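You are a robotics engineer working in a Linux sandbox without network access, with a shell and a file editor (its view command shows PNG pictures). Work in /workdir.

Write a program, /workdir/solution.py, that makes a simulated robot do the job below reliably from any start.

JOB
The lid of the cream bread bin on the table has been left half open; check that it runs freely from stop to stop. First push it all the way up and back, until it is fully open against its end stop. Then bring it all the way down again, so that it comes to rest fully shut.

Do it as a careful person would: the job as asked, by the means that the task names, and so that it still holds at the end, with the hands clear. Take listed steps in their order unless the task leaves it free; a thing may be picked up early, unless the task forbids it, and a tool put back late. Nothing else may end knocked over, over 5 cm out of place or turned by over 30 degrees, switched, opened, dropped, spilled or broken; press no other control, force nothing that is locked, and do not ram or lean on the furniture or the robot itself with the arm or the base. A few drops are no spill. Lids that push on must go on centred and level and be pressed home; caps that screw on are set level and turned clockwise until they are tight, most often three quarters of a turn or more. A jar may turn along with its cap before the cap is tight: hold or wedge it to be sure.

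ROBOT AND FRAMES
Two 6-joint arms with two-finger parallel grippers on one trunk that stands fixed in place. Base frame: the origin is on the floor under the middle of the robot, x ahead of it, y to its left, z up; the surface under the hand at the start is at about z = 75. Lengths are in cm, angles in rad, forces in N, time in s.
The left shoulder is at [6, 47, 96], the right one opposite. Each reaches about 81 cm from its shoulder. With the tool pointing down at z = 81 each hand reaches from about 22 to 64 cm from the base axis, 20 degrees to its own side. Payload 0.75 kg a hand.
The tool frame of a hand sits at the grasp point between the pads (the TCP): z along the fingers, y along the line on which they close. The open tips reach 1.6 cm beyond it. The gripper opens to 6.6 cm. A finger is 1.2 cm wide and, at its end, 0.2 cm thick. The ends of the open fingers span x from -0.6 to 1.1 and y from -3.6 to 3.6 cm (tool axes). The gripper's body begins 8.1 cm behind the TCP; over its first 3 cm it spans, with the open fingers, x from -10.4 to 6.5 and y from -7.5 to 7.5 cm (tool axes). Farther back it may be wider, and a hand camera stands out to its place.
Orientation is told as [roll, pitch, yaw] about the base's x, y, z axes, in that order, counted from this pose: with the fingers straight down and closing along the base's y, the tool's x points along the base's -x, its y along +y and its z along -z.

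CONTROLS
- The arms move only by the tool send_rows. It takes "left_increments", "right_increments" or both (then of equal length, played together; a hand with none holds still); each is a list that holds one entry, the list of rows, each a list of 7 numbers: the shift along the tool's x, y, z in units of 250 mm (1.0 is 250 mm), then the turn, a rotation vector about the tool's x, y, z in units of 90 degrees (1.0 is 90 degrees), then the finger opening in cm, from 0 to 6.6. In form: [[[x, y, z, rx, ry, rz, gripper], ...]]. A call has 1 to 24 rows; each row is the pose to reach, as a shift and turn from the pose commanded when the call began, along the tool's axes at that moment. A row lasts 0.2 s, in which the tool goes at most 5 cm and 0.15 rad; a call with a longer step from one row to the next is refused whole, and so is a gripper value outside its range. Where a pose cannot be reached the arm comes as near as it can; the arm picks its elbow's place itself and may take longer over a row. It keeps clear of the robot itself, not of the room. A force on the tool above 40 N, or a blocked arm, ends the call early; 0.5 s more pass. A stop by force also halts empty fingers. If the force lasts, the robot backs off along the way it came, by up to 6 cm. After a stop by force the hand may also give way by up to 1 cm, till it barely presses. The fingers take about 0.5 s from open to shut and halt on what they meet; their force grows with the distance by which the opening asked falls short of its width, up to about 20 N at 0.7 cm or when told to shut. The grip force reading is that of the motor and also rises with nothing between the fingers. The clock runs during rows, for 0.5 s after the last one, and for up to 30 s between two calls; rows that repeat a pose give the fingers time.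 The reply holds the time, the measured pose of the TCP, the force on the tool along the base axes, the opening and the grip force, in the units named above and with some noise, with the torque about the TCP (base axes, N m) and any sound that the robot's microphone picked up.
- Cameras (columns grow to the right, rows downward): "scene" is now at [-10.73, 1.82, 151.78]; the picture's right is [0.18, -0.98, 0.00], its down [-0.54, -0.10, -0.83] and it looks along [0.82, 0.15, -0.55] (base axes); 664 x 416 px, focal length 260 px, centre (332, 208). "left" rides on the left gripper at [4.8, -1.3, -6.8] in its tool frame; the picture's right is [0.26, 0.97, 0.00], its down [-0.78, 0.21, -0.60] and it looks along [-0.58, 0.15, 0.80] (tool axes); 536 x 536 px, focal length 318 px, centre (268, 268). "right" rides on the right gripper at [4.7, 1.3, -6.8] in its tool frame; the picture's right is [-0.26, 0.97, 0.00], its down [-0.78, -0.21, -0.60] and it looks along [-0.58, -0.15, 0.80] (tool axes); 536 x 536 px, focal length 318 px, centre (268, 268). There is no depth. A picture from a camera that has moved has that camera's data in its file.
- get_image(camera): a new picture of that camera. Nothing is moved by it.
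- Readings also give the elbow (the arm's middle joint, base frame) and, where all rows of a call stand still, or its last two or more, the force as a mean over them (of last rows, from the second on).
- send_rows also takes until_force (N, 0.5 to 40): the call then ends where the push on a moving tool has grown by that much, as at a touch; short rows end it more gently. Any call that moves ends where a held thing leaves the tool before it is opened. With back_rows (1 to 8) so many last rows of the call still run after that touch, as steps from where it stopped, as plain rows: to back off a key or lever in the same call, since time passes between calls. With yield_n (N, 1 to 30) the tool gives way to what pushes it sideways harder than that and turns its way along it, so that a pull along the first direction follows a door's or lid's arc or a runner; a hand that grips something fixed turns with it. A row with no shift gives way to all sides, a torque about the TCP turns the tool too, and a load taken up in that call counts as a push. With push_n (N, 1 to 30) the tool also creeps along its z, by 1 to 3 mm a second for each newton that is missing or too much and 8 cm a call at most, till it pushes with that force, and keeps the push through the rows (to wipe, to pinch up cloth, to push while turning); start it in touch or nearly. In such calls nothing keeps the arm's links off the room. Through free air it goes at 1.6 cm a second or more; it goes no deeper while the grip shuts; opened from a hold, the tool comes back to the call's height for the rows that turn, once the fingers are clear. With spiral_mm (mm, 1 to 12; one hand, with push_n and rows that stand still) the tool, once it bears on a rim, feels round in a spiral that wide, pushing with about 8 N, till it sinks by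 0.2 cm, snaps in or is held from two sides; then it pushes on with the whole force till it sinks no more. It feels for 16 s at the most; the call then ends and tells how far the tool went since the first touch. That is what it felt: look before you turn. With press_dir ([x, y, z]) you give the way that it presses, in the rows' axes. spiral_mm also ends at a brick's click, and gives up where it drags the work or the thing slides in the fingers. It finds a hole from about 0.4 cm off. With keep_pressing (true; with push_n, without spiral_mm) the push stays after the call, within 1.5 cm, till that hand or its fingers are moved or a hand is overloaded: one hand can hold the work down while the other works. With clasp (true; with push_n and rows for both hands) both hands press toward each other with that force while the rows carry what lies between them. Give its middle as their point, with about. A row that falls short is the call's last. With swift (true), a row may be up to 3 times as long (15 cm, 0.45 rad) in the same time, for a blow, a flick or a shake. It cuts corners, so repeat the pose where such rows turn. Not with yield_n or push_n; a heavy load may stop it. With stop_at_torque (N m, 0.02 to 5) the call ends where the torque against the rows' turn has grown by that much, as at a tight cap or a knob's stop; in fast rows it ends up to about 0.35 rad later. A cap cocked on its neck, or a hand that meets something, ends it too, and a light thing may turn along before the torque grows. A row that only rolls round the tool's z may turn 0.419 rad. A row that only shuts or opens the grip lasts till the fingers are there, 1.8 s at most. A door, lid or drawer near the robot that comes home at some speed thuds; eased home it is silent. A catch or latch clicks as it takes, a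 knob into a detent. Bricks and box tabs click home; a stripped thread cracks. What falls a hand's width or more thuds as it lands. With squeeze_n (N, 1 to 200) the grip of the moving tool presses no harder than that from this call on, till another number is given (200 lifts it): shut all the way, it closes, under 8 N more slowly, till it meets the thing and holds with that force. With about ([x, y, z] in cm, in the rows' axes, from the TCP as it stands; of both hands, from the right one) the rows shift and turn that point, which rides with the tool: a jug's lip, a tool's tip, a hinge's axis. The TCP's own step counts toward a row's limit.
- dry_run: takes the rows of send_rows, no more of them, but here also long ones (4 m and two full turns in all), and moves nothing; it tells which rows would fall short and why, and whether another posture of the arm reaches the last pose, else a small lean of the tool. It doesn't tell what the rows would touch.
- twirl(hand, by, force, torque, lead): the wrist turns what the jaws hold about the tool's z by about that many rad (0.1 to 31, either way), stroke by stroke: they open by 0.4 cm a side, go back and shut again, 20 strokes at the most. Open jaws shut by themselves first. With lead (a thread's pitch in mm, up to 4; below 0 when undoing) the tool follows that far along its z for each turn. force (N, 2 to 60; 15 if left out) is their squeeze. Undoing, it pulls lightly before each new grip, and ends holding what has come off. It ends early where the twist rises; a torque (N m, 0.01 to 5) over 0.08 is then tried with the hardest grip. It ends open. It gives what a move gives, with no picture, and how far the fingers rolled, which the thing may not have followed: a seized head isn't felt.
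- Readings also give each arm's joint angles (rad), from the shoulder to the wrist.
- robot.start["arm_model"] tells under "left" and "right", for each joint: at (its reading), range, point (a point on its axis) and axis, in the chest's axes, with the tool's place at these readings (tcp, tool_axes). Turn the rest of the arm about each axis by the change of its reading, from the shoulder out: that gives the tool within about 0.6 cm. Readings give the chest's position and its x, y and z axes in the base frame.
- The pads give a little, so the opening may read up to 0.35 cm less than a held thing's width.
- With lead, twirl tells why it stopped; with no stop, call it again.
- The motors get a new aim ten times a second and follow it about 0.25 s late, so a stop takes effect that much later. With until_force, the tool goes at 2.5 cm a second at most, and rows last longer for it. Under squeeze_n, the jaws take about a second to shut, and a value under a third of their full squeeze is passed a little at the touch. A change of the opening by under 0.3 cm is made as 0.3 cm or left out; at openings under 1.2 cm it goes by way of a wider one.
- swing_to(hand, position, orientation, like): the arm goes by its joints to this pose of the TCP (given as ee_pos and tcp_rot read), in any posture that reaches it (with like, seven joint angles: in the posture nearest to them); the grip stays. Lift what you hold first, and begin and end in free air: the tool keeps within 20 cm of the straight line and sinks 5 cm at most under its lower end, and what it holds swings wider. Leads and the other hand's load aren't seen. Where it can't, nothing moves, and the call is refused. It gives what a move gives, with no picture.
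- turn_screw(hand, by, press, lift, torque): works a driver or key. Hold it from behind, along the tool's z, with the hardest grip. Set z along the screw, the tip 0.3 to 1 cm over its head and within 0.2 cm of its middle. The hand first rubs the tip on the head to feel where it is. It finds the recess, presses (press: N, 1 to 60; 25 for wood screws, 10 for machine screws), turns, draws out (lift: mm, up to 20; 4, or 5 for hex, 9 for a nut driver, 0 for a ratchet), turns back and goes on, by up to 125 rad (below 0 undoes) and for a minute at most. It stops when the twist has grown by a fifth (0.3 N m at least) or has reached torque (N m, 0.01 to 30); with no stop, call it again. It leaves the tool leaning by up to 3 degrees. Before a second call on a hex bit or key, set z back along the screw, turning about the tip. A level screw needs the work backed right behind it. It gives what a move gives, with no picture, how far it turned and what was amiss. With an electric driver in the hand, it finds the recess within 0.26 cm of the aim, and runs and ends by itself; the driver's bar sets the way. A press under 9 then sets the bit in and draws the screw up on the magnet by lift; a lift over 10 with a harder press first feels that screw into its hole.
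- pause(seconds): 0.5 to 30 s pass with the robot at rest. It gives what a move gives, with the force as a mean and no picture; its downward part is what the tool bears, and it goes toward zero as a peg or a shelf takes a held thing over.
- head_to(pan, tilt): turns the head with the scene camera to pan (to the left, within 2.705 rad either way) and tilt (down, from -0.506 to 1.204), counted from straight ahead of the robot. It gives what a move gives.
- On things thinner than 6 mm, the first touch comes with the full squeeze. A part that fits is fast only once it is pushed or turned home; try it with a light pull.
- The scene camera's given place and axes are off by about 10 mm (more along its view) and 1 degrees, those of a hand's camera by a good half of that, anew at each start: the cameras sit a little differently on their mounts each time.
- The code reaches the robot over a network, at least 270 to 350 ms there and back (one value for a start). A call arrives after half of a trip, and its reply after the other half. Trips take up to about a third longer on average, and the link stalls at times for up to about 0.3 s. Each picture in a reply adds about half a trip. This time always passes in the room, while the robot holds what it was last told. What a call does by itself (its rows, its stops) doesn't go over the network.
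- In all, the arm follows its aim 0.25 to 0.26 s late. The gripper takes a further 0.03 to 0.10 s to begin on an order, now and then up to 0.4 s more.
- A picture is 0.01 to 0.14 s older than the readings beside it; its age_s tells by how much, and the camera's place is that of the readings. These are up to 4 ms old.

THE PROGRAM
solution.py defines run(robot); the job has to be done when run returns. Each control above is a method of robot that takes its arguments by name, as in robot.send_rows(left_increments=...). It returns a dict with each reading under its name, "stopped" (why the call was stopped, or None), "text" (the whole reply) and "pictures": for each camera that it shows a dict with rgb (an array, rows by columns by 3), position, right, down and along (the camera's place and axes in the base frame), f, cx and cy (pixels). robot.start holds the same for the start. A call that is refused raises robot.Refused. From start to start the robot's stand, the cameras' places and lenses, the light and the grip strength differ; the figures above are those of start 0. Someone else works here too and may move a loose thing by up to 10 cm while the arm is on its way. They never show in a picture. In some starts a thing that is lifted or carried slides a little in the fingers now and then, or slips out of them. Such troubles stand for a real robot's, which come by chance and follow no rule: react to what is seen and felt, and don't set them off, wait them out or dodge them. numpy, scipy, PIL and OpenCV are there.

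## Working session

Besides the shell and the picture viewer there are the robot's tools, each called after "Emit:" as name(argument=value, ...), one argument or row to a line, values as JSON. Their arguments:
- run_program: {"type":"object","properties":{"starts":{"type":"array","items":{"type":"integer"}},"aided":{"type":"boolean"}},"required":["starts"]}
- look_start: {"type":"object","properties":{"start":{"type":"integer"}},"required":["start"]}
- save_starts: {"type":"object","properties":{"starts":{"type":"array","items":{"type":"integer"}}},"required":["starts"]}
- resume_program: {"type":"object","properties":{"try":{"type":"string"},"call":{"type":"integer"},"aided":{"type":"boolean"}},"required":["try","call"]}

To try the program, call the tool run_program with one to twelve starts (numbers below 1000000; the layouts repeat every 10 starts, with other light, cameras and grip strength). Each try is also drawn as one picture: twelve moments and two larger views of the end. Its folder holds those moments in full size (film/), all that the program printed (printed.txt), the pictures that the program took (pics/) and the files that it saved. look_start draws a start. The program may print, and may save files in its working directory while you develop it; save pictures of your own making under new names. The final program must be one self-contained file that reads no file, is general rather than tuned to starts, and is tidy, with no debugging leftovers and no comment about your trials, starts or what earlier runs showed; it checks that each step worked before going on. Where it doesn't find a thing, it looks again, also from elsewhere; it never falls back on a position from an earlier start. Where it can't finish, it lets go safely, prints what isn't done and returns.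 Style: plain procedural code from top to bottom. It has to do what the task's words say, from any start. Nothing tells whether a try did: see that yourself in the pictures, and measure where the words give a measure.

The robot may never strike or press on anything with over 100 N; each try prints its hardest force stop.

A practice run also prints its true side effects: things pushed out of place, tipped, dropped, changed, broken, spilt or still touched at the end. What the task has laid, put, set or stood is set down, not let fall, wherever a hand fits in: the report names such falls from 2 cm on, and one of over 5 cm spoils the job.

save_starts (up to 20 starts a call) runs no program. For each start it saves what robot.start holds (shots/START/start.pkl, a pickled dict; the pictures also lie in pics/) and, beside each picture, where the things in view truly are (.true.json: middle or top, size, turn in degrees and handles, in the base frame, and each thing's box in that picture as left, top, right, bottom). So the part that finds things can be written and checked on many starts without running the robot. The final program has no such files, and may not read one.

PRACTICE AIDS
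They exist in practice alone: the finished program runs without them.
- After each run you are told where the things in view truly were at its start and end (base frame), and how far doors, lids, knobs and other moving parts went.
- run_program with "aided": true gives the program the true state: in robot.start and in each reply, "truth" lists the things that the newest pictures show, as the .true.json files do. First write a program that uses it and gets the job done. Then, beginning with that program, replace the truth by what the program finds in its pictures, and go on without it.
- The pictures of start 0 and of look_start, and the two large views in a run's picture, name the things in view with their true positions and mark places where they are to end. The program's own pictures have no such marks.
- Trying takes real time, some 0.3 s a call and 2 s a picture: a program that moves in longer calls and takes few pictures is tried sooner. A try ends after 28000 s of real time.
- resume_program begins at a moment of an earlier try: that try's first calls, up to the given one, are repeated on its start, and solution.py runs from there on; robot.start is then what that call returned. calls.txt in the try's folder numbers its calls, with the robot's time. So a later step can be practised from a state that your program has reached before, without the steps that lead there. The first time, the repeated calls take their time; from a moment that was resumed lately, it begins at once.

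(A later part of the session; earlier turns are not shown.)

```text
  meas-cmd [-0.25 -0.5  -1.53] ang 6.4 rad 30.43 F [3.1, 7.4, -7.5] g 6.57 None (-0.0, [[38.8, -10.5, 80.3]], [54.5, -10.2, 84.2], -89.0, 0)
(-0.0, [[38.8, -10.5, 80.3]], None, None, None)

start 4: the program ran to its end; ended at 63 s after 47 calls; force stops 0; side effects: none; picture: runs/004_start4/film.png
truly, at the start (base frame, cm): bread bin lid middle [51.5, -10.0, 91.0], turned to 35.0 degrees (shut 0.0, open 78.0); pink bowl middle [46.5, 20.5, 77.5], turned -90.0 degrees; bread slice middle [51.1, -2.7, 76.6]; bread bin middle [50.1, -10.0, 84.2], turned -90.0 degrees; bread slice middle [51.3, -17.2, 76.6]
truly, at the end (base frame, cm): bread bin lid middle [41.0, -11.0, 86.6], turned to -0.0 degrees (shut 0.0, open 78.0); kitchen scale tare button middle [42.6, 38.0, 76.9], slid to -0.0 (shut 0.0, open 0.2); chocolate chip middle [41.8, -57.5, 76.7], turned -122.0 degrees; chocolate chip middle [44.1, -53.7, 76.0], turned 12.0 degrees; chocolate chip middle [42.8, -55.3, 76.0], turned -50.0 degrees; chocolate chip middle [42.8, -58.4, 77.3], turned -26.0 degrees; chocolate chip middle [42.6, -57.2, 76.4], turned -18.0 degrees; chocolate chip middle [45.2, -53.3, 76.0], turned -33.0 degrees; chocolate chip middle [43.4, -57.7, 76.9], turned 67.0 degrees; chocolate chip middle [43.9, -54.8, 76.0], turned -25.0 degrees; chocolate chip middle [42.7, -56.4, 76.0], turned 175.0 degrees; yellow bowl middle [45.6, -56.4, 77.5], turned -90.0 degrees; pink bowl middle [46.5, 20.5, 77.5], turned -90.0 degrees; kitchen scale middle [51.2, 43.5, 75.9], turned -90.0 degrees; chocolate chip middle [45.1, -56.2, 75.9], turned -179.0 degrees; chocolate chip middle [44.5, -57.4, 75.9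], turned -32.0 degrees
truly, parts that move: bread bin lid turns from 0 (shut) to 78 (open) degrees: 35 at the start, -0 to 78 on the way, -0 at the end; kitchen scale tare button slides from 0 (shut) to 2 (open) mm: -0 at the start, -0 to -0 on the way, -0 at the end
90.0, 0)
82.5  meas-cmd [-0.66  0.34 -0.15] ang 80.6 rad 20.81 F [-21.0, -14.4, 3.6] g 0.78 None (78.0, [[55.3, -10.0, 96.8]], [50.4, -10.0, 84.7], -90.0, 2)
76  meas-cmd [ 0.36  0.27 -0.32] ang 77.0 rad 20.47 F [14.9, 14.9, 8.0] g 0.78 None (76.3, [[53.9, -10.0, 96.5]], [50.1, -10.0, 84.2], -90.0, 0)
68  meas-cmd [ 0.16  0.22 -0.37] ang 68.4 rad 20.41 F [13.0, 15.0, 7.5] g 0.8 None (67.5, [[50.8, -10.0, 96.2]], [50.1, -10.0, 84.2], -90.0, 0)
60  meas-cmd [ 0.15  0.12 -0.66] ang 60.0 rad 20.11 F [11.2, 13.0, 4.8] g 0.6 None (58.7, [[47.8, -10.0, 95.4]], [50.1, -10.0, 84.2], -90.0, 0)
52  meas-cmd [ 0.08  0.09 -0.87] ang 51.4 rad 19.97 F [9.0, 12.5, 3.4] g 0.57 None (50.0, [[44.9, -10.0, 94.2]], [50.1, -10.0, 84.2], -90.0, 0)
44  meas-cmd [ 0.08  0.07 -1.09] ang 42.8 rad 19.82 F [7.1, 11.8, 1.8] g 0.57 None (41.4, [[42.3, -10.0, 92.5]], [50.1, -10.0, 84.2], -90.0, 0)
36  meas-cmd [ 0.07 -0.14 -1.26] ang 34.1 rad 19.78 F [10.1, 12.3, -2.1] g 0.55 None (32.9, [[39.9, -10.1, 90.5]], [50.0, -10.1, 84.2], -90.0, 0)
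28  meas-cmd [ 0.57 -0.51 -0.5 ] ang 28.4 rad 19.97 F [8.3, 4.2, 0.8] g 0.55 None (27.9, [[38.3, -10.5, 89.2]], [49.7, -10.3, 84.2], -89.0, 0)
20  meas-cmd [ 0.65 -0.6  -0.29] ang 20.8 rad 20.00 F [8.8, 0.9, 2.4] g 0.55 None (20.2, [[36.7, -10.5, 87.0]], [49.6, -10.3, 84.2], -89.0, 0)
12  meas-cmd [ 0.77 -0.65 -0.12] ang 13.1 rad 19.93 F [12.1, 1.6, 2.6] g 0.55 None (12.3, [[35.3, -10.6, 84.5]], [49.6, -10.3, 84.2], -89.0, 0)
6  meas-cmd [ 0.74 -0.66 -0.17] ang 6.7 rad 19.91 F [9.9, 0.4, 2.8] g 0.55 None (5.8, [[34.5, -10.6, 82.3]], [49.6, -10.3, 84.2], -89.0, 0)
2  meas-cmd [ 0.81 -0.66 -0.15] ang 2.7 rad 19.83 F [10.7, 1.1, 4.1] g 0.55 None (1.8, [[34.1, -10.6, 80.9]], [49.6, -10.3, 84.2], -89.0, 0)
-2  meas-cmd [ 1.05 -0.67  0.69] ang 1.1 rad 19.75 F [4.5, -7.2, 16.0] g 0.57 None (-0.0, [[33.9, -10.6, 80.3]], [49.6, -10.3, 84.2], -89.0, 0)
-5  meas-cmd [ 1.35 -0.56  1.61] ang 0.8 rad 19.59 F [0.8, -16.4, 26.5] g 0.55 None (-0.0, [[33.9, -10.6, 80.3]], [49.6, -10.3, 84.2], -89.0, 0)
  meas-cmd [ 0.75 -0.44  0.7 ] ang -2.2 rad 20.00 F [1.2, -7.8, 13.6] g 2.73 None (-0.0, [[33.9, -10.6, 80.3]], [49.6, -10.3, 84.2], -89.0, 0)
  meas-cmd [-0.13 -0.2  -1.35] ang 6.8 rad 30.37 F [3.8, 12.8, -8.0] g 2.52 None (-0.0, [[32.0, -11.5, 80.3]], [47.6, -10.6, 84.2], -87.0, 0)
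  meas-cmd [-0.15 -0.24 -1.32] ang 6.8 rad 30.40 F [2.3, 11.8, -7.2] g 6.58 None (-0.0, [[32.0, -11.5, 80.3]], [47.6, -10.6, 84.2], -87.0, 0)
(-0.0, [[32.0, -11.5, 80.3]], None, None, None)

start 5: the program ran to its end; ended at 68 s after 47 calls; force stops 0; side effects: none; picture: runs/004_start5/film.png
truly, at the start (base frame, cm): bread bin lid middle [61.5, -5.0, 91.0], turned to 35.0 degrees (shut 0.0, open 78.0); bread slice middle [61.3, -12.2, 76.6]; bread bin middle [60.1, -5.0, 84.2], turned -90.0 degrees; pink bowl middle [56.5, 25.5, 77.5], turned -90.0 degrees
truly, at the end (base frame, cm): bread bin lid middle [51.9, -5.9, 86.6], turned to -0.0 degrees (shut 0.0, open 78.0)
truly, parts that move: bread bin lid turns from 0 (shut) to 78 (open) degrees: 35 at the start, -0 to 78 on the way, -0 at the end; kitchen scale tare button slides from 0 (shut) to 2 (open) mm: -0 at the start, -0 to -0 on the way, -0 at the end
.0, 96.6]], [60.1, -5.0, 84.2], -90.0, 0)
82.5  meas-cmd [-0.94 -0.18 -0.96] ang 80.0 rad 19.98 F [-11.4, -8.1, 3.9] g 0.3 None (78.0, [[64.6, -5.0, 96.6]], [60.1, -5.0, 84.3], -90.0, 0)
76  meas-cmd [-0.54  0.05 -1.  ] ang 74.4 rad 19.83 F [24.6, 19.6, 9.6] g 0.29 None (72.8, [[62.7, -5.0, 96.5]], [60.1, -5.0, 84.2], -90.0, 0)
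68  meas-cmd [-0.58  0.08 -1.2 ] ang 65.8 rad 19.73 F [18.8, 18.4, 8.1] g 0.29 None (64.8, [[59.8, -5.0, 96.0]], [60.1, -5.0, 84.2], -90.0, 0)
60  meas-cmd [-0.82  0.13 -1.49] ang 56.6 rad 19.65 F [14.2, 15.7, 6.2] g 0.27 None (56.1, [[56.9, -5.0, 95.1]], [60.1, -5.0, 84.2], -90.0, 0)
52  meas-cmd [-0.83  0.16 -1.74] ang 47.9 rad 19.63 F [13.7, 16.3, 3.8] g 0.27 None (47.8, [[54.2, -5.0, 93.8]], [60.1, -5.0, 84.2], -90.0, 0)
44  meas-cmd [-1.07  0.19 -2.2 ] ang 38.2 rad 19.64 F [12.7, 17.9, 0.1] g 0.26 None (38.8, [[51.5, -5.0, 92.0]], [60.1, -5.0, 84.2], -90.0, 0)
36  meas-cmd [-1.18  0.23 -2.71] ang 28.6 rad 19.68 F [14.1, 21.3, -5.2] g 0.24 None (29.9, [[49.2, -5.0, 89.8]], [60.1, -5.0, 84.2], -90.0, 0)
28  meas-cmd [-1.09 -0.06 -2.79] ang 20.3 rad 19.94 F [14.3, 20.4, -7.8] g 0.22 None (22.4, [[47.3, -5.3, 87.7]], [59.9, -5.2, 84.2], -89.0, 0)
20  meas-cmd [-0.65 -0.41 -1.9 ] ang 15.0 rad 20.32 F [12.6, 13.4, -5.3] g 0.22 None (17.8, [[46.1, -5.7, 86.2]], [59.6, -5.4, 84.2], -89.0, 0)
12  meas-cmd [-0.24 -0.59 -0.58] ang 10.8 rad 20.67 F [6.9, 3.6, 2.4] g 0.24 None (13.9, [[45.2, -5.9, 85.0]], [59.3, -5.5, 84.2], -88.0, 0)
6  meas-cmd [-0.34 -0.61 -0.61] ang 4.6 rad 20.80 F [3.7, 1.0, 4.5] g 0.24 None (8.0, [[44.4, -5.9, 83.1]], [59.3, -5.5, 84.2], -88.0, 0)
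2  meas-cmd [-0.41 -0.59 -0.63] ang 0.6 rad 20.90 F [1.8, 0.1, 6.6] g 0.24 None (4.0, [[44.0, -5.9, 81.7]], [59.3, -5.5, 84.2], -88.0, 0)
-2  meas-cmd [-0.41 -0.61 -0.29] ang -2.4 rad 20.98 F [5.2, 3.0, 5.1] g 0.24 None (1.0, [[43.7, -5.9, 80.7]], [59.3, -5.5, 84.2], -88.0, 0)
-5  meas-cmd [-0.24 -0.57  0.34] ang -3.6 rad 20.91 F [-3.1, -7.9, 14.1] g 0.26 None (-0.0, [[43.6, -5.9, 80.3]], [59.3, -5.5, 84.2], -88.0, 0)
  meas-cmd [-0.64 -0.47 -0.49] ang -6.0 rad 21.20 F [0.7, 0.0, 4.9] g 2.54 None (-0.0, [[43.6, -5.9, 80.3]], [59.3, -5.5, 84.2], -88.0, 0)
  meas-cmd [-0.75 -0.56 -2.04] ang 5.2 rad 30.75 F [7.2, 11.2, -8.6] g 2.54 None (-0.0, [[42.8, -6.2, 80.3]], [58.5, -5.7, 84.2], -88.0, 0)
  meas-cmd [-0.8  -0.68 -2.02] ang 5.2 rad 30.80 F [5.3, 8.8, -8.4] g 6.54 None (-0.0, [[42.8, -6.2, 80.3]], [58.5, -5.7, 84.2], -88.0, 0)
(-0.0, [[42.8, -6.2, 80.3]], None, None, None)

start 6: the program ran to its end; ended at 65 s after 47 calls; force stops 0; side effects: none; picture: runs/004_start6/film.png
truly, at the start (base frame, cm): bread bin lid middle [56.5, -10.0, 91.0], turned to 35.0 degrees (shut 0.0, open 78.0); pink bowl middle [51.5, 20.5, 77.5], turned -90.0 degrees; bread slice middle [56.1, -2.7, 76.6]; bread bin middle [55.1, -10.0, 84.2], turned -90.0 degrees; bread slice middle [56.3, -17.1, 76.6]
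truly, at the end (base frame, cm): bread bin lid middle [46.3, -11.0, 86.6], turned to -0.0 degrees (shut 0.0, open 78.0); kitchen scale tare button middle [47.6, 38.0, 76.9], slid to -0.0 (shut 0.0, open 0.2); chocolate chip middle [47.8, -58.4, 77.3], turned -26.0 degrees; chocolate chip middle [48.4, -57.7, 76.9], turned 67.0 degrees; chocolate chip middle [48.9, -54.8, 76.0], turned -25.0 degrees; pink bowl middle [51.5, 20.5, 77.5], turned -90.0 degrees
truly, parts that move: bread bin lid turns from 0 (shut) to 78 (open) degrees: 35 at the start, -0 to 78 on the way, -0 at the end; kitchen scale tare button slides from 0 (shut) to 2 (open) mm: -0 at the start, -0 to -0 on the way, -0 at the end
, -90.0, 0)
82.5  meas-cmd [-0.49  0.15 -0.45] ang 81.2 rad 20.52 F [-24.2, -15.3, 1.4] g 0.45 None (78.0, [[60.3, -10.0, 96.8]], [55.4, -10.0, 84.7], -90.0, 2)
76  meas-cmd [ 0.34  0.11 -0.57] ang 76.9 rad 20.22 F [18.9, 13.8, 8.5] g 0.46 None (75.9, [[58.8, -10.0, 96.5]], [55.1, -10.0, 84.2], -90.0, 0)
68  meas-cmd [ 0.25  0.11 -0.62] ang 68.5 rad 20.15 F [16.7, 13.0, 6.6] g 0.46 None (67.4, [[55.7, -10.0, 96.2]], [55.1, -10.0, 84.2], -90.0, 0)
60  meas-cmd [ 0.17  0.12 -0.71] ang 60.0 rad 20.06 F [11.4, 12.7, 6.2] g 0.45 None (58.9, [[52.8, -10.0, 95.4]], [55.1, -10.0, 84.2], -90.0, 0)
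52  meas-cmd [ 0.16  0.14 -0.81] ang 51.6 rad 19.99 F [8.6, 10.4, 4.1] g 0.42 None (50.5, [[50.0, -10.0, 94.2]], [55.1, -10.0, 84.2], -90.0, 0)
44  meas-cmd [-0.06  0.17 -1.11] ang 42.4 rad 19.89 F [6.1, 10.5, 3.1] g 0.42 None (41.2, [[47.2, -10.0, 92.5]], [55.1, -10.0, 84.2], -90.0, 0)
36  meas-cmd [-0.08  0.17 -1.36] ang 33.6 rad 19.81 F [9.8, 12.3, -2.9] g 0.41 None (32.7, [[44.9, -10.0, 90.5]], [55.1, -10.0, 84.2], -90.0, 0)
28  meas-cmd [ 0.03 -0.12 -1.11] ang 26.1 rad 20.00 F [10.9, 11.6, -2.4] g 0.39 None (25.7, [[42.9, -10.4, 88.6]], [54.8, -10.2, 84.2], -89.0, 0)
20  meas-cmd [ 0.38 -0.32 -0.26] ang 20.4 rad 20.25 F [8.0, 2.5, 2.4] g 0.39 None (20.4, [[41.6, -10.7, 87.0]], [54.5, -10.4, 84.2], -89.0, 0)
12  meas-cmd [ 0.43 -0.25 -0.09] ang 12.8 rad 20.25 F [3.9, 0.1, 4.9] g 0.39 None (12.6, [[40.2, -10.7, 84.6]], [54.5, -10.4, 84.2], -89.0, 0)
6  meas-cmd [ 0.4  -0.16 -0.04] ang 6.8 rad 20.27 F [7.8, 3.6, 3.6] g 0.39 None (6.7, [[39.4, -10.7, 82.6]], [54.5, -10.4, 84.2], -89.0, 0)
2  meas-cmd [ 0.4  -0.1  -0.04] ang 2.7 rad 20.25 F [8.1, 3.2, 4.5] g 0.39 None (2.7, [[39.0, -10.7, 81.3]], [54.5, -10.4, 84.2], -89.0, 0)
-2  meas-cmd [ 0.47 -0.05  0.41] ang -0.1 rad 20.25 F [4.2, 1.2, 8.9] g 0.39 None (-0.0, [[38.8, -10.7, 80.3]], [54.5, -10.4, 84.2], -89.0, 0)
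-5  meas-cmd [0.76 0.03 1.41] ang -0.2 rad 20.12 F [-1.9, -6.6, 21.1] g 0.37 None (-0.0, [[38.8, -10.7, 80.3]], [54.5, -10.4, 84.2], -89.0, 0)
  meas-cmd [0.76 0.   1.39] ang -0.2 rad 20.12 F [-1.7, -2.6, -0.1] g 2.54 None (-0.0, [[38.8, -10.7, 80.3]], [54.5, -10.4, 84.2], -89.0, 0)
  meas-cmd [-0.17 -0.12 -1.39] ang 6.7 rad 30.40 F [5.4, 11.0, -8.1] g 2.54 None (-0.0, [[37.2, -11.4, 80.3]], [52.9, -10.8, 84.2], -88.0, 0)
  meas-cmd [-0.23 -0.18 -1.34] ang 6.7 rad 30.47 F [4.5, 10.7, -8.2] g 6.54 None (-0.0, [[37.2, -11.4, 80.3]], [52.9, -10.8, 84.2], -88.0, 0)
(-0.0, [[37.2, -11.4, 80.3]], None, None, None)

start 7: the program ran to its end; ended at 70 s after 47 calls; force stops 0; side effects: none; picture: runs/004_start7/film.png
truly, at the start (base frame, cm): bread bin lid middle [51.5, -10.0, 91.0], turned to 35.0 degrees (shut 0.0, open 78.0); bread bin middle [50.1, -10.0, 84.2], turned -90.0 degrees; bread slice middle [51.1, -2.7, 76.6]; bread slice middle [51.3, -17.2, 76.6]; pink bowl middle [46.5, 20.5, 77.5], turned -90.0 degrees
truly, at the end (base frame, cm): bread bin lid middle [42.1, -10.6, 86.6], turned to -0.0 degrees (shut 0.0, open 78.0); kitchen scale tare button middle [42.6, 38.0, 76.9], slid to -0.0 (shut 0.0, open 0.2); chocolate chip middle [41.8, -57.5, 76.7], turned -122.0 degrees; chocolate chip middle [42.8, -55.3, 76.0], turned -50.0 degrees; chocolate chip middle [42.8, -58.4, 77.3], turned -26.0 degrees; chocolate chip middle [42.6, -57.2, 76.4], turned -18.0 degrees; chocolate chip middle [45.2, -53.3, 76.0], turned -33.0 degrees; chocolate chip middle [43.9, -54.8, 76.0], turned -25.0 degrees; chocolate chip middle [43.4, -57.7, 76.9], turned 67.0 degrees; chocolate chip middle [42.7, -56.4, 76.0], turned 175.0 degrees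; yellow bowl middle [45.6, -56.4, 77.5], turned -90.0 degrees; pink bowl middle [46.5, 20.5, 77.5], turned -90.0 degrees; kitchen scale middle [51.2, 43.5, 75.9], turned -90.0 degrees; chocolate chip middle [45.1, -56.2, 75.9], turned -179.0 degrees; chocolate chip middle [44.5, -58.6, 76.2], turned 156.0 degrees; chocolate chip middle [46.2, -56.9, 75.9], turned -94.0 degrees
truly, parts that move: bread bin lid turns from 0 (shut) to 78 (open) degrees: 35 at the start, -0 to 78 on the way, -0 at the end; kitchen scale tare button slides from 0 (shut) to 2 (open) mm: -0 at the start, -0 to -0 on the way, -0 at the end
-90.0, 0)
82.5  meas-cmd [-0.76  0.14 -0.49] ang 80.4 rad 20.46 F [-21.8, -16.4, 2.0] g 0.5 None (78.0, [[55.0, -10.0, 96.7]], [50.3, -10.0, 84.5], -90.0, 1)
76  meas-cmd [ 0.31  0.08 -0.58] ang 76.8 rad 20.21 F [16.8, 13.7, 7.9] g 0.5 None (75.6, [[53.7, -10.0, 96.5]], [50.1, -10.0, 84.2], -90.0, 0)
68  meas-cmd [ 0.2   0.07 -0.67] ang 68.3 rad 20.10 F [13.8, 13.4, 6.5] g 0.5 None (67.1, [[50.7, -10.0, 96.2]], [50.1, -10.0, 84.2], -90.0, 0)
60  meas-cmd [ 0.19  0.06 -0.78] ang 60.0 rad 19.99 F [9.9, 12.8, 5.5] g 0.48 None (58.8, [[47.8, -10.0, 95.4]], [50.1, -10.0, 84.2], -90.0, 0)
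52  meas-cmd [ 0.22  0.03 -0.9 ] ang 51.7 rad 19.88 F [9.6, 10.4, 2.9] g 0.46 None (50.6, [[45.1, -10.0, 94.3]], [50.1, -10.0, 84.2], -90.0, 0)
44  meas-cmd [ 0.16  0.02 -1.11] ang 42.9 rad 19.76 F [8.0, 10.8, 1.8] g 0.46 None (41.9, [[42.4, -10.0, 92.6]], [50.1, -10.0, 84.2], -90.0, 0)
36  meas-cmd [ 0.13 -0.09 -1.23] ang 34.3 rad 19.76 F [10.7, 14.0, -4.3] g 0.46 None (33.6, [[40.1, -10.1, 90.7]], [50.0, -10.0, 84.2], -90.0, 0)
28  meas-cmd [ 0.48 -0.43 -0.56] ang 28.1 rad 20.00 F [8.1, 4.6, 1.2] g 0.46 None (28.2, [[38.4, -10.4, 89.3]], [49.7, -10.2, 84.2], -89.0, 0)
20  meas-cmd [ 0.56 -0.51 -0.22] ang 20.8 rad 20.12 F [9.1, 2.8, 2.0] g 0.44 None (21.1, [[36.7, -10.5, 87.2]], [49.5, -10.3, 84.2], -89.0, 0)
12  meas-cmd [ 0.5  -0.53 -0.17] ang 12.6 rad 20.16 F [7.5, -0.8, 3.6] g 0.44 None (12.8, [[35.3, -10.5, 84.7]], [49.5, -10.3, 84.2], -89.0, 0)
6  meas-cmd [ 0.5  -0.54 -0.19] ang 6.5 rad 20.13 F [5.3, 0.1, 5.1] g 0.44 None (6.6, [[34.5, -10.6, 82.6]], [49.5, -10.3, 84.2], -89.0, 0)
2  meas-cmd [ 0.52 -0.53 -0.13] ang 2.5 rad 20.11 F [6.6, -0.3, 4.3] g 0.44 None (2.7, [[34.1, -10.6, 81.3]], [49.5, -10.3, 84.2], -89.0, 0)
-2  meas-cmd [ 0.63 -0.53  0.32] ang -0.2 rad 20.08 F [0.9, -6.4, 14.0] g 0.44 None (-0.0, [[33.8, -10.6, 80.3]], [49.5, -10.3, 84.2], -89.0, 0)
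-5  meas-cmd [ 0.9  -0.4   1.33] ang -0.3 rad 19.97 F [-1.3, -14.8, 24.4] g 0.46 None (-0.0, [[33.8, -10.6, 80.3]], [49.5, -10.3, 84.2], -89.0, 0)
  meas-cmd [ 0.9  -0.37  1.31] ang -0.4 rad 19.96 F [-1.8, -1.3, 1.8] g 2.54 None (-0.0, [[33.8, -10.6, 80.3]], [49.5, -10.3, 84.2], -89.0, 0)
  meas-cmd [-0.01 -0.22 -1.27] ang 7.0 rad 30.28 F [4.2, 12.5, -9.5] g 2.54 None (-0.0, [[33.1, -10.8, 80.3]], [48.8, -10.4, 84.2], -88.0, 0)
  meas-cmd [-0.04 -0.21 -1.22] ang 7.1 rad 30.33 F [1.3, 0.8, 1.2] g 6.53 None (-0.0, [[33.1, -10.8, 80.3]], [48.8, -10.4, 84.2], -88.0, 0)
(-0.0, [[33.1, -10.8, 80.3]], None, None, None)

start 8: the program ran to its end; ended at 68 s after 47 calls; force stops 0; side effects: none; picture: runs/004_start8/film.png
truly, at the start (base frame, cm): bread bin lid middle [61.5, -5.0, 91.0], turned to 35.0 degrees (shut 0.0, open 78.0); bread bin middle [60.1, -5.0, 84.2], turned -90.0 degrees; bread slice middle [61.3, -12.2, 76.6]; pink bowl middle [56.5, 25.5, 77.5], turned -90.0 degrees; bread slice middle [61.1, 2.3, 76.6]
truly, at the end (base frame, cm): bread bin lid middle [51.5, -6.0, 86.6], turned to -0.0 degrees (shut 0.0, open 78.0)
truly, parts that move: bread bin lid turns from 0 (shut) to 78 (open) degrees: 35 at the start, -0 to 77.8 on the way, -0 at the end; kitchen scale tare button slides from 0 (shut) to 2 (open) mm: -0 at the start, -0 to -0 on the way, -0 at the end
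6]], [60.1, -5.0, 84.2], -90.0, 0)
82.5  meas-cmd [-1.12  0.15 -0.75] ang 79.4 rad 20.19 F [-10.8, -6.5, 2.8] g 0.34 None (77.8, [[64.5, -5.0, 96.6]], [60.1, -5.0, 84.2], -90.0, 0)
76  meas-cmd [-0.48  0.08 -0.74] ang 74.6 rad 20.08 F [28.6, 24.2, 10.6] g 0.34 None (73.4, [[62.9, -5.0, 96.5]], [60.1, -5.0, 84.2], -90.0, 0)
68  meas-cmd [-0.55  0.08 -0.96] ang 66.1 rad 19.96 F [23.4, 21.4, 10.5] g 0.34 None (65.2, [[60.0, -5.0, 96.1]], [60.1, -5.0, 84.2], -90.0, 0)
60  meas-cmd [-0.71  0.1  -1.25] ang 57.1 rad 19.84 F [18.8, 19.7, 7.0] g 0.34 None (56.5, [[57.0, -5.0, 95.1]], [60.1, -5.0, 84.2], -90.0, 0)
52  meas-cmd [-0.82  0.13 -1.57] ang 48.1 rad 19.77 F [15.7, 19.1, 3.9] g 0.31 None (47.9, [[54.2, -5.0, 93.8]], [60.1, -5.0, 84.2], -90.0, 0)
44  meas-cmd [-0.94  0.14 -1.97] ang 38.9 rad 19.73 F [15.2, 18.9, 0.1] g 0.31 None (39.1, [[51.6, -5.0, 92.0]], [60.1, -5.0, 84.2], -90.0, 0)
36  meas-cmd [-1.07  0.14 -2.55] ang 29.1 rad 19.71 F [16.1, 22.9, -4.6] g 0.29 None (30.0, [[49.3, -5.0, 89.8]], [60.1, -5.0, 84.2], -90.0, 0)
28  meas-cmd [-1.09 -0.14 -2.81] ang 20.2 rad 19.93 F [17.4, 23.2, -8.4] g 0.26 None (21.9, [[47.3, -5.3, 87.5]], [59.9, -5.2, 84.2], -89.0, 0)
20  meas-cmd [-0.59 -0.5  -1.9 ] ang 15.0 rad 20.27 F [16.3, 16.8, -6.3] g 0.26 None (17.4, [[46.1, -5.7, 86.1]], [59.6, -5.4, 84.2], -89.0, 0)
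12  meas-cmd [-0.09 -0.75 -0.44] ang 11.3 rad 20.58 F [8.2, 1.2, 4.2] g 0.29 None (14.0, [[45.2, -5.9, 85.1]], [59.3, -5.5, 84.2], -88.0, 0)
6  meas-cmd [-0.15 -0.77 -0.2 ] ang 5.9 rad 20.74 F [10.2, 5.7, 3.9] g 0.29 None (8.6, [[44.4, -5.9, 83.3]], [59.3, -5.5, 84.2], -88.0, 0)
2  meas-cmd [-0.25 -0.76 -0.25] ang 1.7 rad 20.83 F [5.9, 1.4, 4.8] g 0.31 None (4.5, [[44.0, -5.9, 81.9]], [59.3, -5.5, 84.2], -88.0, 0)
-2  meas-cmd [-0.28 -0.8  -0.12] ang -1.9 rad 20.89 F [7.3, 3.8, 5.6] g 0.31 None (0.9, [[43.6, -6.0, 80.6]], [59.3, -5.5, 84.2], -88.0, 0)
-5  meas-cmd [-0.12 -0.75  0.58] ang -2.9 rad 20.83 F [-3.3, -9.3, 15.7] g 0.31 None (-0.0, [[43.6, -6.0, 80.3]], [59.3, -5.5, 84.2], -88.0, 0)
  meas-cmd [-0.73 -0.57 -0.33] ang -5.6 rad 21.31 F [-1.8, -4.2, 5.3] g 2.55 None (-0.0, [[43.6, -6.0, 80.3]], [59.3, -5.5, 84.2], -88.0, 0)
  meas-cmd [-0.78 -0.36 -1.93] ang 5.4 rad 30.81 F [7.6, 13.3, -8.5] g 2.52 None (-0.0, [[42.5, -6.3, 80.3]], [58.1, -5.8, 84.2], -88.0, 0)
  meas-cmd [-0.97 -0.47 -1.85] ang 5.4 rad 31.01 F [4.7, 12.7, -9.2] g 6.58 None (-0.0, [[42.5, -6.3, 80.3]], [58.1, -5.8, 84.2], -88.0, 0)
(-0.0, [[42.5, -6.3, 80.3]], None, None, None)

start 9: the program ran to its end; ended at 68 s after 47 calls; force stops 0; side effects: none; picture: runs/004_start9/film.png
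truly, at the start (base frame, cm): bread bin lid middle [56.5, -10.0, 91.0], turned to 35.0 degrees (shut 0.0, open 78.0); bread slice middle [56.3, -17.1, 76.6]; bread bin middle [55.1, -10.0, 84.2], turned -90.0 degrees; pink bowl middle [51.5, 20.5, 77.5], turned -90.0 degrees; bread slice middle [56.1, -2.7, 76.6]
truly, at the end (base frame, cm): bread bin lid middle [47.7, -10.4, 86.6], turned to -0.0 degrees (shut 0.0, open 78.0); kitchen scale tare button middle [47.6, 38.0, 76.9], slid to -0.0 (shut 0.0, open 0.2); chocolate chip middle [47.8, -58.4, 77.3], turned -26.0 degrees; chocolate chip middle [47.6, -57.2, 76.4], turned -18.0 degrees; chocolate chip middle [48.4, -57.7, 76.9], turned 67.0 degrees; pink bowl middle [51.5, 20.5, 77.5], turned -90.0 degrees; yellow bowl middle [50.6, -56.3, 77.5], turned -90.0 degrees
truly, parts that move: bread bin lid turns from 0 (shut) to 78 (open) degrees: 35 at the start, -0 to 78 on the way, -0 at the end; kitchen scale tare button slides from 0 (shut) to 2 (open) mm: -0 at the start, -0 to -0 on the way, -0 at the end
1)
82.5  meas-cmd [-0.59  0.11 -0.49] ang 80.9 rad 20.47 F [-27.0, -18.4, -0.7] g 0.4 None (78.0, [[60.3, -10.0, 96.8]], [55.4, -10.0, 84.7], -90.0, 2)
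76  meas-cmd [ 0.4   0.11 -0.67] ang 77.1 rad 20.12 F [20.7, 16.2, 8.6] g 0.4 None (76.4, [[59.0, -10.0, 96.6]], [55.1, -10.0, 84.2], -90.0, 0)
68  meas-cmd [ 0.21  0.11 -0.76] ang 68.3 rad 20.01 F [17.2, 15.5, 8.1] g 0.4 None (67.9, [[55.9, -10.0, 96.2]], [55.1, -10.0, 84.2], -90.0, 0)
60  meas-cmd [ 0.06  0.12 -0.89] ang 59.5 rad 19.92 F [13.9, 14.1, 6.1] g 0.36 None (59.4, [[53.0, -10.0, 95.5]], [55.1, -10.0, 84.2], -90.0, 0)
52  meas-cmd [ 0.15  0.13 -0.99] ang 51.4 rad 19.83 F [13.3, 13.6, 3.6] g 0.36 None (51.6, [[50.4, -10.0, 94.4]], [55.1, -10.0, 84.2], -90.0, 0)
44  meas-cmd [ 0.1   0.12 -1.11] ang 42.8 rad 19.79 F [10.9, 14.3, 3.1] g 0.36 None (43.4, [[47.9, -10.0, 93.0]], [55.1, -10.0, 84.2], -90.0, 0)
36  meas-cmd [-0.05  0.11 -1.35] ang 33.7 rad 19.79 F [8.9, 12.2, -0.8] g 0.36 None (34.9, [[45.5, -10.0, 91.0]], [55.1, -10.0, 84.2], -90.0, 0)
28  meas-cmd [-0.05 -0.12 -1.26] ang 25.6 rad 19.97 F [10.2, 11.6, -3.3] g 0.34 None (27.6, [[43.5, -10.2, 89.2]], [54.9, -10.1, 84.2], -90.0, 0)
20  meas-cmd [ 0.4  -0.39 -0.27] ang 20.4 rad 20.22 F [8.2, 5.6, 2.7] g 0.34 None (23.1, [[42.3, -10.4, 87.9]], [54.7, -10.2, 84.2], -89.0, 0)
12  meas-cmd [ 0.36 -0.44 -0.14] ang 12.6 rad 20.30 F [3.5, -1.9, 7.1] g 0.32 None (15.6, [[40.9, -10.4, 85.5]], [54.7, -10.2, 84.2], -89.0, 0)
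6  meas-cmd [ 0.24 -0.53 -0.23] ang 6.1 rad 20.36 F [-0.3, -3.0, 7.5] g 0.32 None (9.2, [[39.9, -10.4, 83.5]], [54.7, -10.2, 84.2], -89.0, 0)
2  meas-cmd [ 0.11 -0.56 -0.49] ang 1.3 rad 20.42 F [-1.9, -6.7, 8.7] g 0.32 None (4.6, [[39.4, -10.4, 81.9]], [54.7, -10.2, 84.2], -89.0, 0)
-2  meas-cmd [ 0.04 -0.62 -0.48] ang -2.7 rad 20.51 F [0.5, -6.1, 6.1] g 0.32 None (0.6, [[39.0, -10.4, 80.5]], [54.7, -10.2, 84.2], -89.0, 0)
-5  meas-cmd [ 0.34 -0.51  0.22] ang -3.7 rad 20.32 F [-5.4, -11.9, 15.7] g 0.28 None (-0.0, [[39.0, -10.4, 80.3]], [54.7, -10.2, 84.2], -89.0, 0)
  meas-cmd [ 0.34 -0.52  0.22] ang -3.7 rad 20.32 F [0.4, -0.8, 0.5] g 2.46 None (-0.0, [[39.0, -10.4, 80.3]], [54.7, -10.2, 84.2], -89.0, 0)
  meas-cmd [-0.11 -0.05 -1.34] ang 6.8 rad 30.36 F [6.1, 12.4, -10.1] g 2.46 None (-0.0, [[38.7, -10.5, 80.3]], [54.4, -10.3, 84.2], -89.0, 0)
  meas-cmd [-0.26 -0.16 -1.3 ] ang 6.8 rad 30.51 F [4.3, 8.9, -8.2] g 6.6 None (-0.0, [[38.7, -10.5, 80.3]], [54.4, -10.3, 84.2], -89.0, 0)
(-0.0, [[38.7, -10.5, 80.3]], None, None, None)

start 10: the program ran to its end; ended at 67 s after 47 calls; force stops 0; side effects: none; picture: runs/004_start10/film.png
truly, at the start (base frame, cm): bread bin lid middle [56.5, -10.0, 91.0], turned to 35.0 degrees (shut 0.0, open 78.0); pink bowl middle [51.5, 20.5, 77.5], turned -90.0 degrees; bread slice middle [56.1, -2.7, 76.6]; bread bin middle [55.1, -10.0, 84.2], turned -90.0 degrees
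truly, at the end (base frame, cm): bread bin lid middle [47.7, -10.4, 86.6], turned to -0.0 degrees (shut 0.0, open 78.0); chocolate chip middle [47.8, -58.4, 77.3], turned -26.0 degrees; chocolate chip middle [47.6, -57.2, 76.4], turned -18.0 degrees; chocolate chip middle [48.4, -57.7, 76.9], turned 67.0 degrees; pink bowl middle [51.5, 20.5, 77.5], turned -90.0 degrees; chocolate chip middle [48.9, -54.8, 76.0], turned -25.0 degrees
truly, parts that move: bread bin lid turns from 0 (shut) to 78 (open) degrees: 35 at the start, -0 to 78 on the way, -0 at the end; kitchen scale tare button slides from 0 (shut) to 2 (open) mm: -0 at the start, -0 to -0 on the way, -0 at the end
.0, 0)
82.5  meas-cmd [-0.53  0.19 -0.49] ang 81.0 rad 20.47 F [-26.0, -16.2, 0.8] g 0.4 None (78.0, [[60.3, -10.0, 96.8]], [55.4, -10.0, 84.7], -90.0, 2)
76  meas-cmd [ 0.28  0.19 -0.68] ang 76.7 rad 20.11 F [20.1, 17.2, 6.2] g 0.37 None (76.0, [[58.8, -10.0, 96.5]], [55.1, -10.0, 84.2], -90.0, 0)
68  meas-cmd [ 0.26  0.17 -0.72] ang 68.5 rad 20.05 F [16.6, 14.0, 7.4] g 0.4 None (67.9, [[55.9, -10.0, 96.2]], [55.1, -10.0, 84.2], -90.0, 0)
60  meas-cmd [ 0.13  0.17 -0.86] ang 59.8 rad 19.93 F [13.3, 13.9, 4.8] g 0.37 None (59.5, [[53.0, -10.0, 95.5]], [55.1, -10.0, 84.2], -90.0, 0)
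52  meas-cmd [ 0.14  0.18 -0.96] ang 51.4 rad 19.86 F [11.0, 13.9, 3.5] g 0.35 None (51.5, [[50.4, -10.0, 94.4]], [55.1, -10.0, 84.2], -90.0, 0)
44  meas-cmd [ 0.11  0.17 -1.08] ang 42.9 rad 19.81 F [8.8, 12.5, 3.1] g 0.35 None (43.3, [[47.8, -10.0, 92.9]], [55.1, -10.0, 84.2], -90.0, 0)
36  meas-cmd [-0.02  0.13 -1.27] ang 33.9 rad 19.83 F [10.0, 13.7, -1.2] g 0.33 None (34.8, [[45.5, -10.0, 91.0]], [55.1, -10.0, 84.2], -90.0, 0)
28  meas-cmd [ 0.27 -0.08 -0.87] ang 27.0 rad 19.96 F [8.3, 9.3, -0.1] g 0.33 None (28.6, [[43.8, -10.2, 89.4]], [54.9, -10.1, 84.2], -90.0, 0)
20  meas-cmd [ 0.41 -0.28 -0.28] ang 20.4 rad 20.21 F [8.4, 5.2, 1.3] g 0.33 None (22.5, [[42.3, -10.4, 87.7]], [54.8, -10.2, 84.2], -89.0, 0)
12  meas-cmd [ 0.37 -0.32 -0.17] ang 12.5 rad 20.27 F [8.5, 3.3, 3.5] g 0.33 None (14.8, [[40.9, -10.4, 85.3]], [54.8, -10.2, 84.2], -89.0, 0)
6  meas-cmd [ 0.24 -0.38 -0.27] ang 6.0 rad 20.35 F [2.2, -1.5, 6.1] g 0.31 None (8.5, [[39.9, -10.4, 83.3]], [54.8, -10.2, 84.2], -89.0, 0)
2  meas-cmd [ 0.18 -0.39 -0.43] ang 1.5 rad 20.37 F [-0.2, -2.7, 6.2] g 0.29 None (4.1, [[39.4, -10.4, 81.7]], [54.8, -10.2, 84.2], -89.0, 0)
-2  meas-cmd [ 0.1  -0.42 -0.43] ang -2.6 rad 20.46 F [1.0, -1.6, 5.5] g 0.29 None (0.2, [[39.1, -10.4, 80.4]], [54.8, -10.2, 84.2], -89.0, 0)
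-5  meas-cmd [ 0.38 -0.36  0.47] ang -3.0 rad 20.32 F [-5.2, -10.7, 16.1] g 0.29 None (-0.0, [[39.1, -10.4, 80.3]], [54.8, -10.2, 84.2], -89.0, 0)
  meas-cmd [ 0.38 -0.35  0.45] ang -3.1 rad 20.32 F [-1.4, -1.4, 0.1] g 2.46 None (-0.0, [[39.1, -10.4, 80.3]], [54.8, -10.2, 84.2], -89.0, 0)
  meas-cmd [ 0.07 -0.19 -1.42] ang 6.8 rad 30.16 F [6.1, 10.0, -8.5] g 2.46 None (-0.0, [[38.6, -10.6, 80.3]], [54.3, -10.3, 84.2], -89.0, 0)
  meas-cmd [ 0.06 -0.2  -1.34] ang 6.9 rad 30.20 F [1.3, 0.4, 1.1] g 6.56 None (-0.0, [[38.6, -10.6, 80.3]], [54.3, -10.3, 84.2], -89.0, 0)
(-0.0, [[38.6, -10.6, 80.3]], None, None, None)

start 11: the program ran to its end; ended at 67 s after 47 calls; force stops 0; side effects: none; picture: runs/004_start11/film.png
truly, at the start (base frame, cm): bread bin lid middle [51.5, -10.0, 91.0], turned to 35.0 degrees (shut 0.0, open 78.0); pink bowl middle [46.5, 20.5, 77.5], turned -90.0 degrees; bread slice middle [51.1, -2.7, 76.6]; chocolate chip middle [45.2, -53.3, 76.0], turned -33.0 degrees; chocolate chip middle [44.1, -53.7, 76.0], turned 12.0 degrees; bread bin middle [50.1, -10.0, 84.2], turned -90.0 degrees; bread slice middle [51.3, -17.1, 76.6]; chocolate chip middle [43.9, -54.8, 76.0], turned -25.0 degrees; chocolate chip middle [42.8, -55.3, 76.0], turned -50.0 degrees; yellow bowl middle [45.6, -56.3, 77.5], turned -90.0 degrees; chocolate chip middle [41.8, -57.5, 76.7], turned -122.0 degrees; chocolate chip middle [42.6, -57.2, 76.4], turned -18.0 degrees; chocolate chip middle [43.4, -57.7, 76.9], turned 67.0 degrees; chocolate chip middle [42.7, -56.4, 76.0], turned 175.0 degrees; chocolate chip middle [42.8, -58.4, 77.3], turned -26.0 degrees; chocolate chip middle [59.0, -47.7, 77.7], turned -166.0 degrees
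truly, at the end (base frame, cm): bread bin lid middle [42.5, -10.6, 86.6], turned to -0.0 degrees (shut 0.0, open 78.0); kitchen scale tare button middle [42.6, 38.0, 76.9], slid to -0.0 (shut 0.0, open 0.2); chocolate chip middle [41.8, -57.5, 76.7], turned -122.0 degrees; chocolate chip middle [42.8, -55.3, 76.0], turned -50.0 degrees; chocolate chip middle [42.8, -58.4, 77.3], turned -26.0 degrees; chocolate chip middle [42.6, -57.2, 76.4], turned -18.0 degrees; chocolate chip middle [45.2, -53.3, 76.0], turned -33.0 degrees; chocolate chip middle [43.4, -57.7, 76.9], turned 67.0 degrees; chocolate chip middle [43.9, -54.8, 76.0], turned -25.0 degrees; chocolate chip middle [42.7, -56.4, 76.0], turned 175.0 degrees; kitchen scale middle [51.2, 43.5, 75.9], turned -90.0 degrees; yellow bowl middle [45.6, -56.3, 77.5], turned -90.0 degrees; pink bowl middle [46.5, 20.5, 77.5], turned -90.0 degrees; chocolate chip middle [45.2, -56.2, 75.9], turned -179.0 degrees; chocolate chip middle [44.6, -58.6, 76.2], turned 156.0 degrees; chocolate chip middle [46.2, -56.9, 75.9], turned -94.0 degrees
truly, parts that move: bread bin lid turns from 0 (shut) to 78 (open) degrees: 35 at the start, -0 to 78 on the way, -0 at the end; kitchen scale tare button slides from 0 (shut) to 2 (open) mm: -0 at the start, -0 to -0 on the way, -0 at the end
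 0)
82.5  meas-cmd [-0.67  0.25 -0.4 ] ang 80.6 rad 20.56 F [-22.1, -15.5, 0.9] g 0.53 None (78.0, [[55.3, -10.0, 96.8]], [50.4, -10.0, 84.7], -90.0, 2)
76  meas-cmd [ 0.3   0.25 -0.72] ang 76.8 rad 20.07 F [17.9, 16.8, 6.1] g 0.49 None (75.9, [[53.8, -10.0, 96.5]], [50.1, -10.0, 84.2], -90.0, 0)
68  meas-cmd [ 0.25  0.23 -0.8 ] ang 68.4 rad 19.97 F [15.1, 15.6, 5.7] g 0.49 None (67.7, [[50.8, -10.0, 96.2]], [50.1, -10.0, 84.2], -90.0, 0)
60  meas-cmd [ 0.18  0.2  -0.9 ] ang 59.9 rad 19.88 F [12.5, 15.5, 3.9] g 0.49 None (59.3, [[47.9, -10.0, 95.5]], [50.1, -10.0, 84.2], -90.0, 0)
52  meas-cmd [ 0.19  0.16 -1.06] ang 51.4 rad 19.75 F [10.7, 13.7, 2.7] g 0.46 None (51.2, [[45.2, -10.0, 94.4]], [50.1, -10.0, 84.2], -90.0, 0)
44  meas-cmd [-0.    0.13 -1.32] ang 42.2 rad 19.68 F [11.4, 17.4, -0.7] g 0.46 None (42.3, [[42.5, -10.0, 92.7]], [50.1, -10.0, 84.2], -90.0, 0)
36  meas-cmd [ 0.16  0.01 -1.29] ang 34.2 rad 19.69 F [12.3, 16.1, -4.7] g 0.46 None (34.9, [[40.4, -10.1, 91.0]], [50.0, -10.0, 84.2], -90.0, 0)
28  meas-cmd [ 0.44 -0.35 -0.71] ang 27.7 rad 19.93 F [10.8, 8.4, -1.7] g 0.43 None (29.2, [[38.7, -10.4, 89.6]], [49.7, -10.2, 84.2], -89.0, 0)
20  meas-cmd [ 0.65 -0.54 -0.15] ang 21.1 rad 20.08 F [5.7, -2.2, 5.6] g 0.4 None (23.0, [[37.2, -10.5, 87.8]], [49.6, -10.3, 84.2], -89.0, 0)
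12  meas-cmd [ 0.54 -0.61 -0.23] ang 12.5 rad 20.09 F [2.5, -4.2, 6.6] g 0.4 None (14.6, [[35.7, -10.6, 85.2]], [49.6, -10.3, 84.2], -89.0, 0)
6  meas-cmd [ 0.45 -0.7  -0.26] ang 6.2 rad 20.15 F [2.5, -4.5, 5.4] g 0.4 None (8.3, [[34.8, -10.6, 83.2]], [49.6, -10.3, 84.2], -89.0, 0)
2  meas-cmd [ 0.45 -0.72 -0.33] ang 1.9 rad 20.13 F [3.0, -3.8, 6.5] g 0.36 None (4.1, [[34.3, -10.6, 81.7]], [49.6, -10.3, 84.2], -89.0, 0)
-2  meas-cmd [ 0.41 -0.76 -0.31] ang -2.1 rad 20.17 F [3.0, -3.3, 6.5] g 0.36 None (0.2, [[33.9, -10.6, 80.4]], [49.6, -10.3, 84.2], -89.0, 0)
-5  meas-cmd [ 0.74 -0.67  0.6 ] ang -2.5 rad 19.99 F [-0.3, -12.3, 16.9] g 0.33 None (-0.0, [[33.9, -10.6, 80.3]], [49.6, -10.3, 84.2], -89.0, 0)
  meas-cmd [ 0.1  -0.29 -0.18] ang -4.9 rad 20.51 F [-1.5, -1.3, 5.7] g 2.54 None (-0.0, [[33.9, -10.6, 80.3]], [49.6, -10.3, 84.2], -89.0, 0)
  meas-cmd [ 0.07 -0.15 -1.34] ang 6.9 rad 30.19 F [4.7, 12.2, -8.7] g 2.54 None (-0.0, [[33.5, -10.8, 80.3]], [49.2, -10.4, 84.2], -89.0, 0)
  meas-cmd [ 0.   -0.39 -1.33] ang 6.9 rad 30.26 F [3.3, 7.8, -9.4] g 6.6 None (-0.0, [[33.5, -10.8, 80.3]], [49.2, -10.4, 84.2], -89.0, 0)
(-0.0, [[33.5, -10.8, 80.3]], None, None, None)

start 12: the program ran to its end; ended at 66 s after 47 calls; force stops 0; side effects: none; picture: runs/004_start12/film.png
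truly, at the start (base frame, cm): bread bin lid middle [61.5, -5.0, 91.0], turned to 35.0 degrees (shut 0.0, open 78.0); bread bin middle [60.1, -5.0, 84.2], turned -90.0 degrees; bread slice middle [61.3, -12.1, 76.6]; bread slice middle [61.1, 2.3, 76.6]; pink bowl middle [56.5, 25.5, 77.5], turned -90.0 degrees
truly, at the end (base frame, cm): bread bin lid middle [52.0, -5.9, 86.6], turned to -0.0 degrees (shut 0.0, open 78.0)
truly, parts that move: bread bin lid turns from 0 (shut) to 78 (open) degrees: 35 at the start, 0 to 77.8 on the way, -0 at the end; kitchen scale tare button slides from 0 (shut) to 2 (open) mm: -0 at the start, -0 to -0 on the way, -0 at the end
6]], [60.1, -5.0, 84.2], -90.0, 0)
82.5  meas-cmd [-0.81  0.23 -0.76] ang 80.3 rad 20.19 F [0.8, 2.7, 3.6] g 0.32 None (77.8, [[64.5, -5.0, 96.6]], [60.1, -5.0, 84.2], -90.0, 0)
76  meas-cmd [-0.62  0.04 -0.83] ang 74.2 rad 20.00 F [24.7, 22.1, 11.0] g 0.32 None (72.6, [[62.6, -5.0, 96.5]], [60.1, -5.0, 84.2], -90.0, 0)
68  meas-cmd [-0.68  0.04 -1.1 ] ang 65.6 rad 19.85 F [20.8, 20.5, 8.7] g 0.32 None (64.3, [[59.7, -5.0, 96.0]], [60.1, -5.0, 84.2], -90.0, 0)
60  meas-cmd [-0.68  0.04 -1.38] ang 57.1 rad 19.71 F [17.0, 17.7, 6.1] g 0.29 None (56.2, [[56.9, -5.0, 95.1]], [60.1, -5.0, 84.2], -90.0, 0)
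52  meas-cmd [-0.77  0.05 -1.7 ] ang 48.1 rad 19.64 F [14.8, 17.0, 4.3] g 0.29 None (47.7, [[54.2, -5.0, 93.8]], [60.1, -5.0, 84.2], -90.0, 0)
44  meas-cmd [-1.01  0.04 -2.25] ang 38.2 rad 19.56 F [14.6, 19.5, -0.4] g 0.26 None (38.4, [[51.4, -5.0, 91.9]], [60.1, -5.0, 84.2], -90.0, 0)
36  meas-cmd [-1.04  0.05 -2.73] ang 28.8 rad 19.56 F [15.2, 21.0, -5.2] g 0.26 None (29.7, [[49.2, -5.0, 89.7]], [60.1, -5.0, 84.2], -90.0, 0)
28  meas-cmd [-0.9  -0.26 -2.74] ang 20.7 rad 19.81 F [16.5, 20.3, -8.4] g 0.26 None (22.5, [[47.4, -5.3, 87.7]], [59.9, -5.1, 84.2], -89.0, 0)
20  meas-cmd [-0.57 -0.69 -2.08] ang 14.6 rad 20.17 F [14.6, 14.5, -6.8] g 0.26 None (17.2, [[46.0, -5.7, 86.1]], [59.6, -5.4, 84.2], -89.0, 0)
12  meas-cmd [-0.1  -0.99 -0.58] ang 10.9 rad 20.54 F [10.1, 5.7, 1.0] g 0.26 None (14.0, [[45.2, -6.0, 85.0]], [59.2, -5.5, 84.2], -88.0, 0)
6  meas-cmd [-0.16 -1.06 -0.43] ang 5.2 rad 20.68 F [7.6, 2.7, 3.6] g 0.26 None (8.4, [[44.4, -6.0, 83.2]], [59.2, -5.5, 84.2], -88.0, 0)
2  meas-cmd [-0.22 -1.07 -0.48] ang 1.1 rad 20.75 F [2.5, -1.7, 5.1] g 0.26 None (4.3, [[43.9, -6.0, 81.8]], [59.2, -5.5, 84.2], -88.0, 0)
-2  meas-cmd [-0.29 -1.11 -0.59] ang -3.2 rad 20.82 F [1.3, -2.6, 6.3] g 0.26 None (0.0, [[43.5, -6.0, 80.3]], [59.2, -5.5, 84.2], -88.0, 0)
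-5  meas-cmd [-0.02 -1.02  0.35] ang -3.5 rad 20.70 F [-3.1, -13.6, 14.0] g 0.23 None (-0.0, [[43.5, -6.0, 80.3]], [59.2, -5.5, 84.2], -88.0, 0)
  meas-cmd [-0.88 -0.42 -0.41] ang -5.9 rad 21.45 F [-3.4, -5.7, 5.0] g 2.55 None (-0.0, [[43.5, -6.0, 80.3]], [59.2, -5.5, 84.2], -88.0, 0)
  meas-cmd [-0.84 -0.36 -1.86] ang 5.5 rad 30.89 F [7.3, 12.0, -7.9] g 2.52 None (-0.0, [[42.9, -6.2, 80.3]], [58.6, -5.7, 84.2], -88.0, 0)
  meas-cmd [-0.9  -0.41 -1.9 ] ang 5.4 rad 30.93 F [0.9, -0.2, -0.9] g 6.53 None (-0.0, [[42.9, -6.2, 80.3]], [58.6, -5.7, 84.2], -88.0, 0)
(-0.0, [[42.9, -6.2, 80.3]], None, None, None)
```

```bash
cd /workdir/dev; cat > an1.py <<'EOF'
import sys; from kin import *
np.set_printoptions(precision=3,suppress=True,linewidth=200)
for s in sys.argv[1:]:
    L=pickle.load(open(f'../runs/004_start{s}/log.pkl','rb')); m=L[0]['arm_model']['right']
    print('start',s)
    for r in L:
        if 'cmd' not in r: continue
        q=np.array(r['right_joint angles']); qc,e=ik(m,*r['cmd'],q)
        lid=[t for t in r['truth'] if t['name']=='bread bin lid'][0]
        idx=[0,1,3,4,5,6]
        print(lid['now'],q[idx],(qc-q)[idx],round(e,2),r['right_contact_force'],np.array(r['right_ee_pos'])-lid['handles'][0], [l for l in r['text'].split('\n') if 'short' in l or 'sound' in l or 'heard' in l])
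EOF
python3 an1.py 2 4
```

```text
start 2Traceback (most recent call last):
  File "/workdir/dev/an1.py", line 8, in <module>
    q=np.array(r['right_joint angles']); qc,e=ik(m,*r['cmd'],q)
               ~^^^^^^^^^^^^^^^^^^^^^^
KeyError: 'right_joint angles'
```

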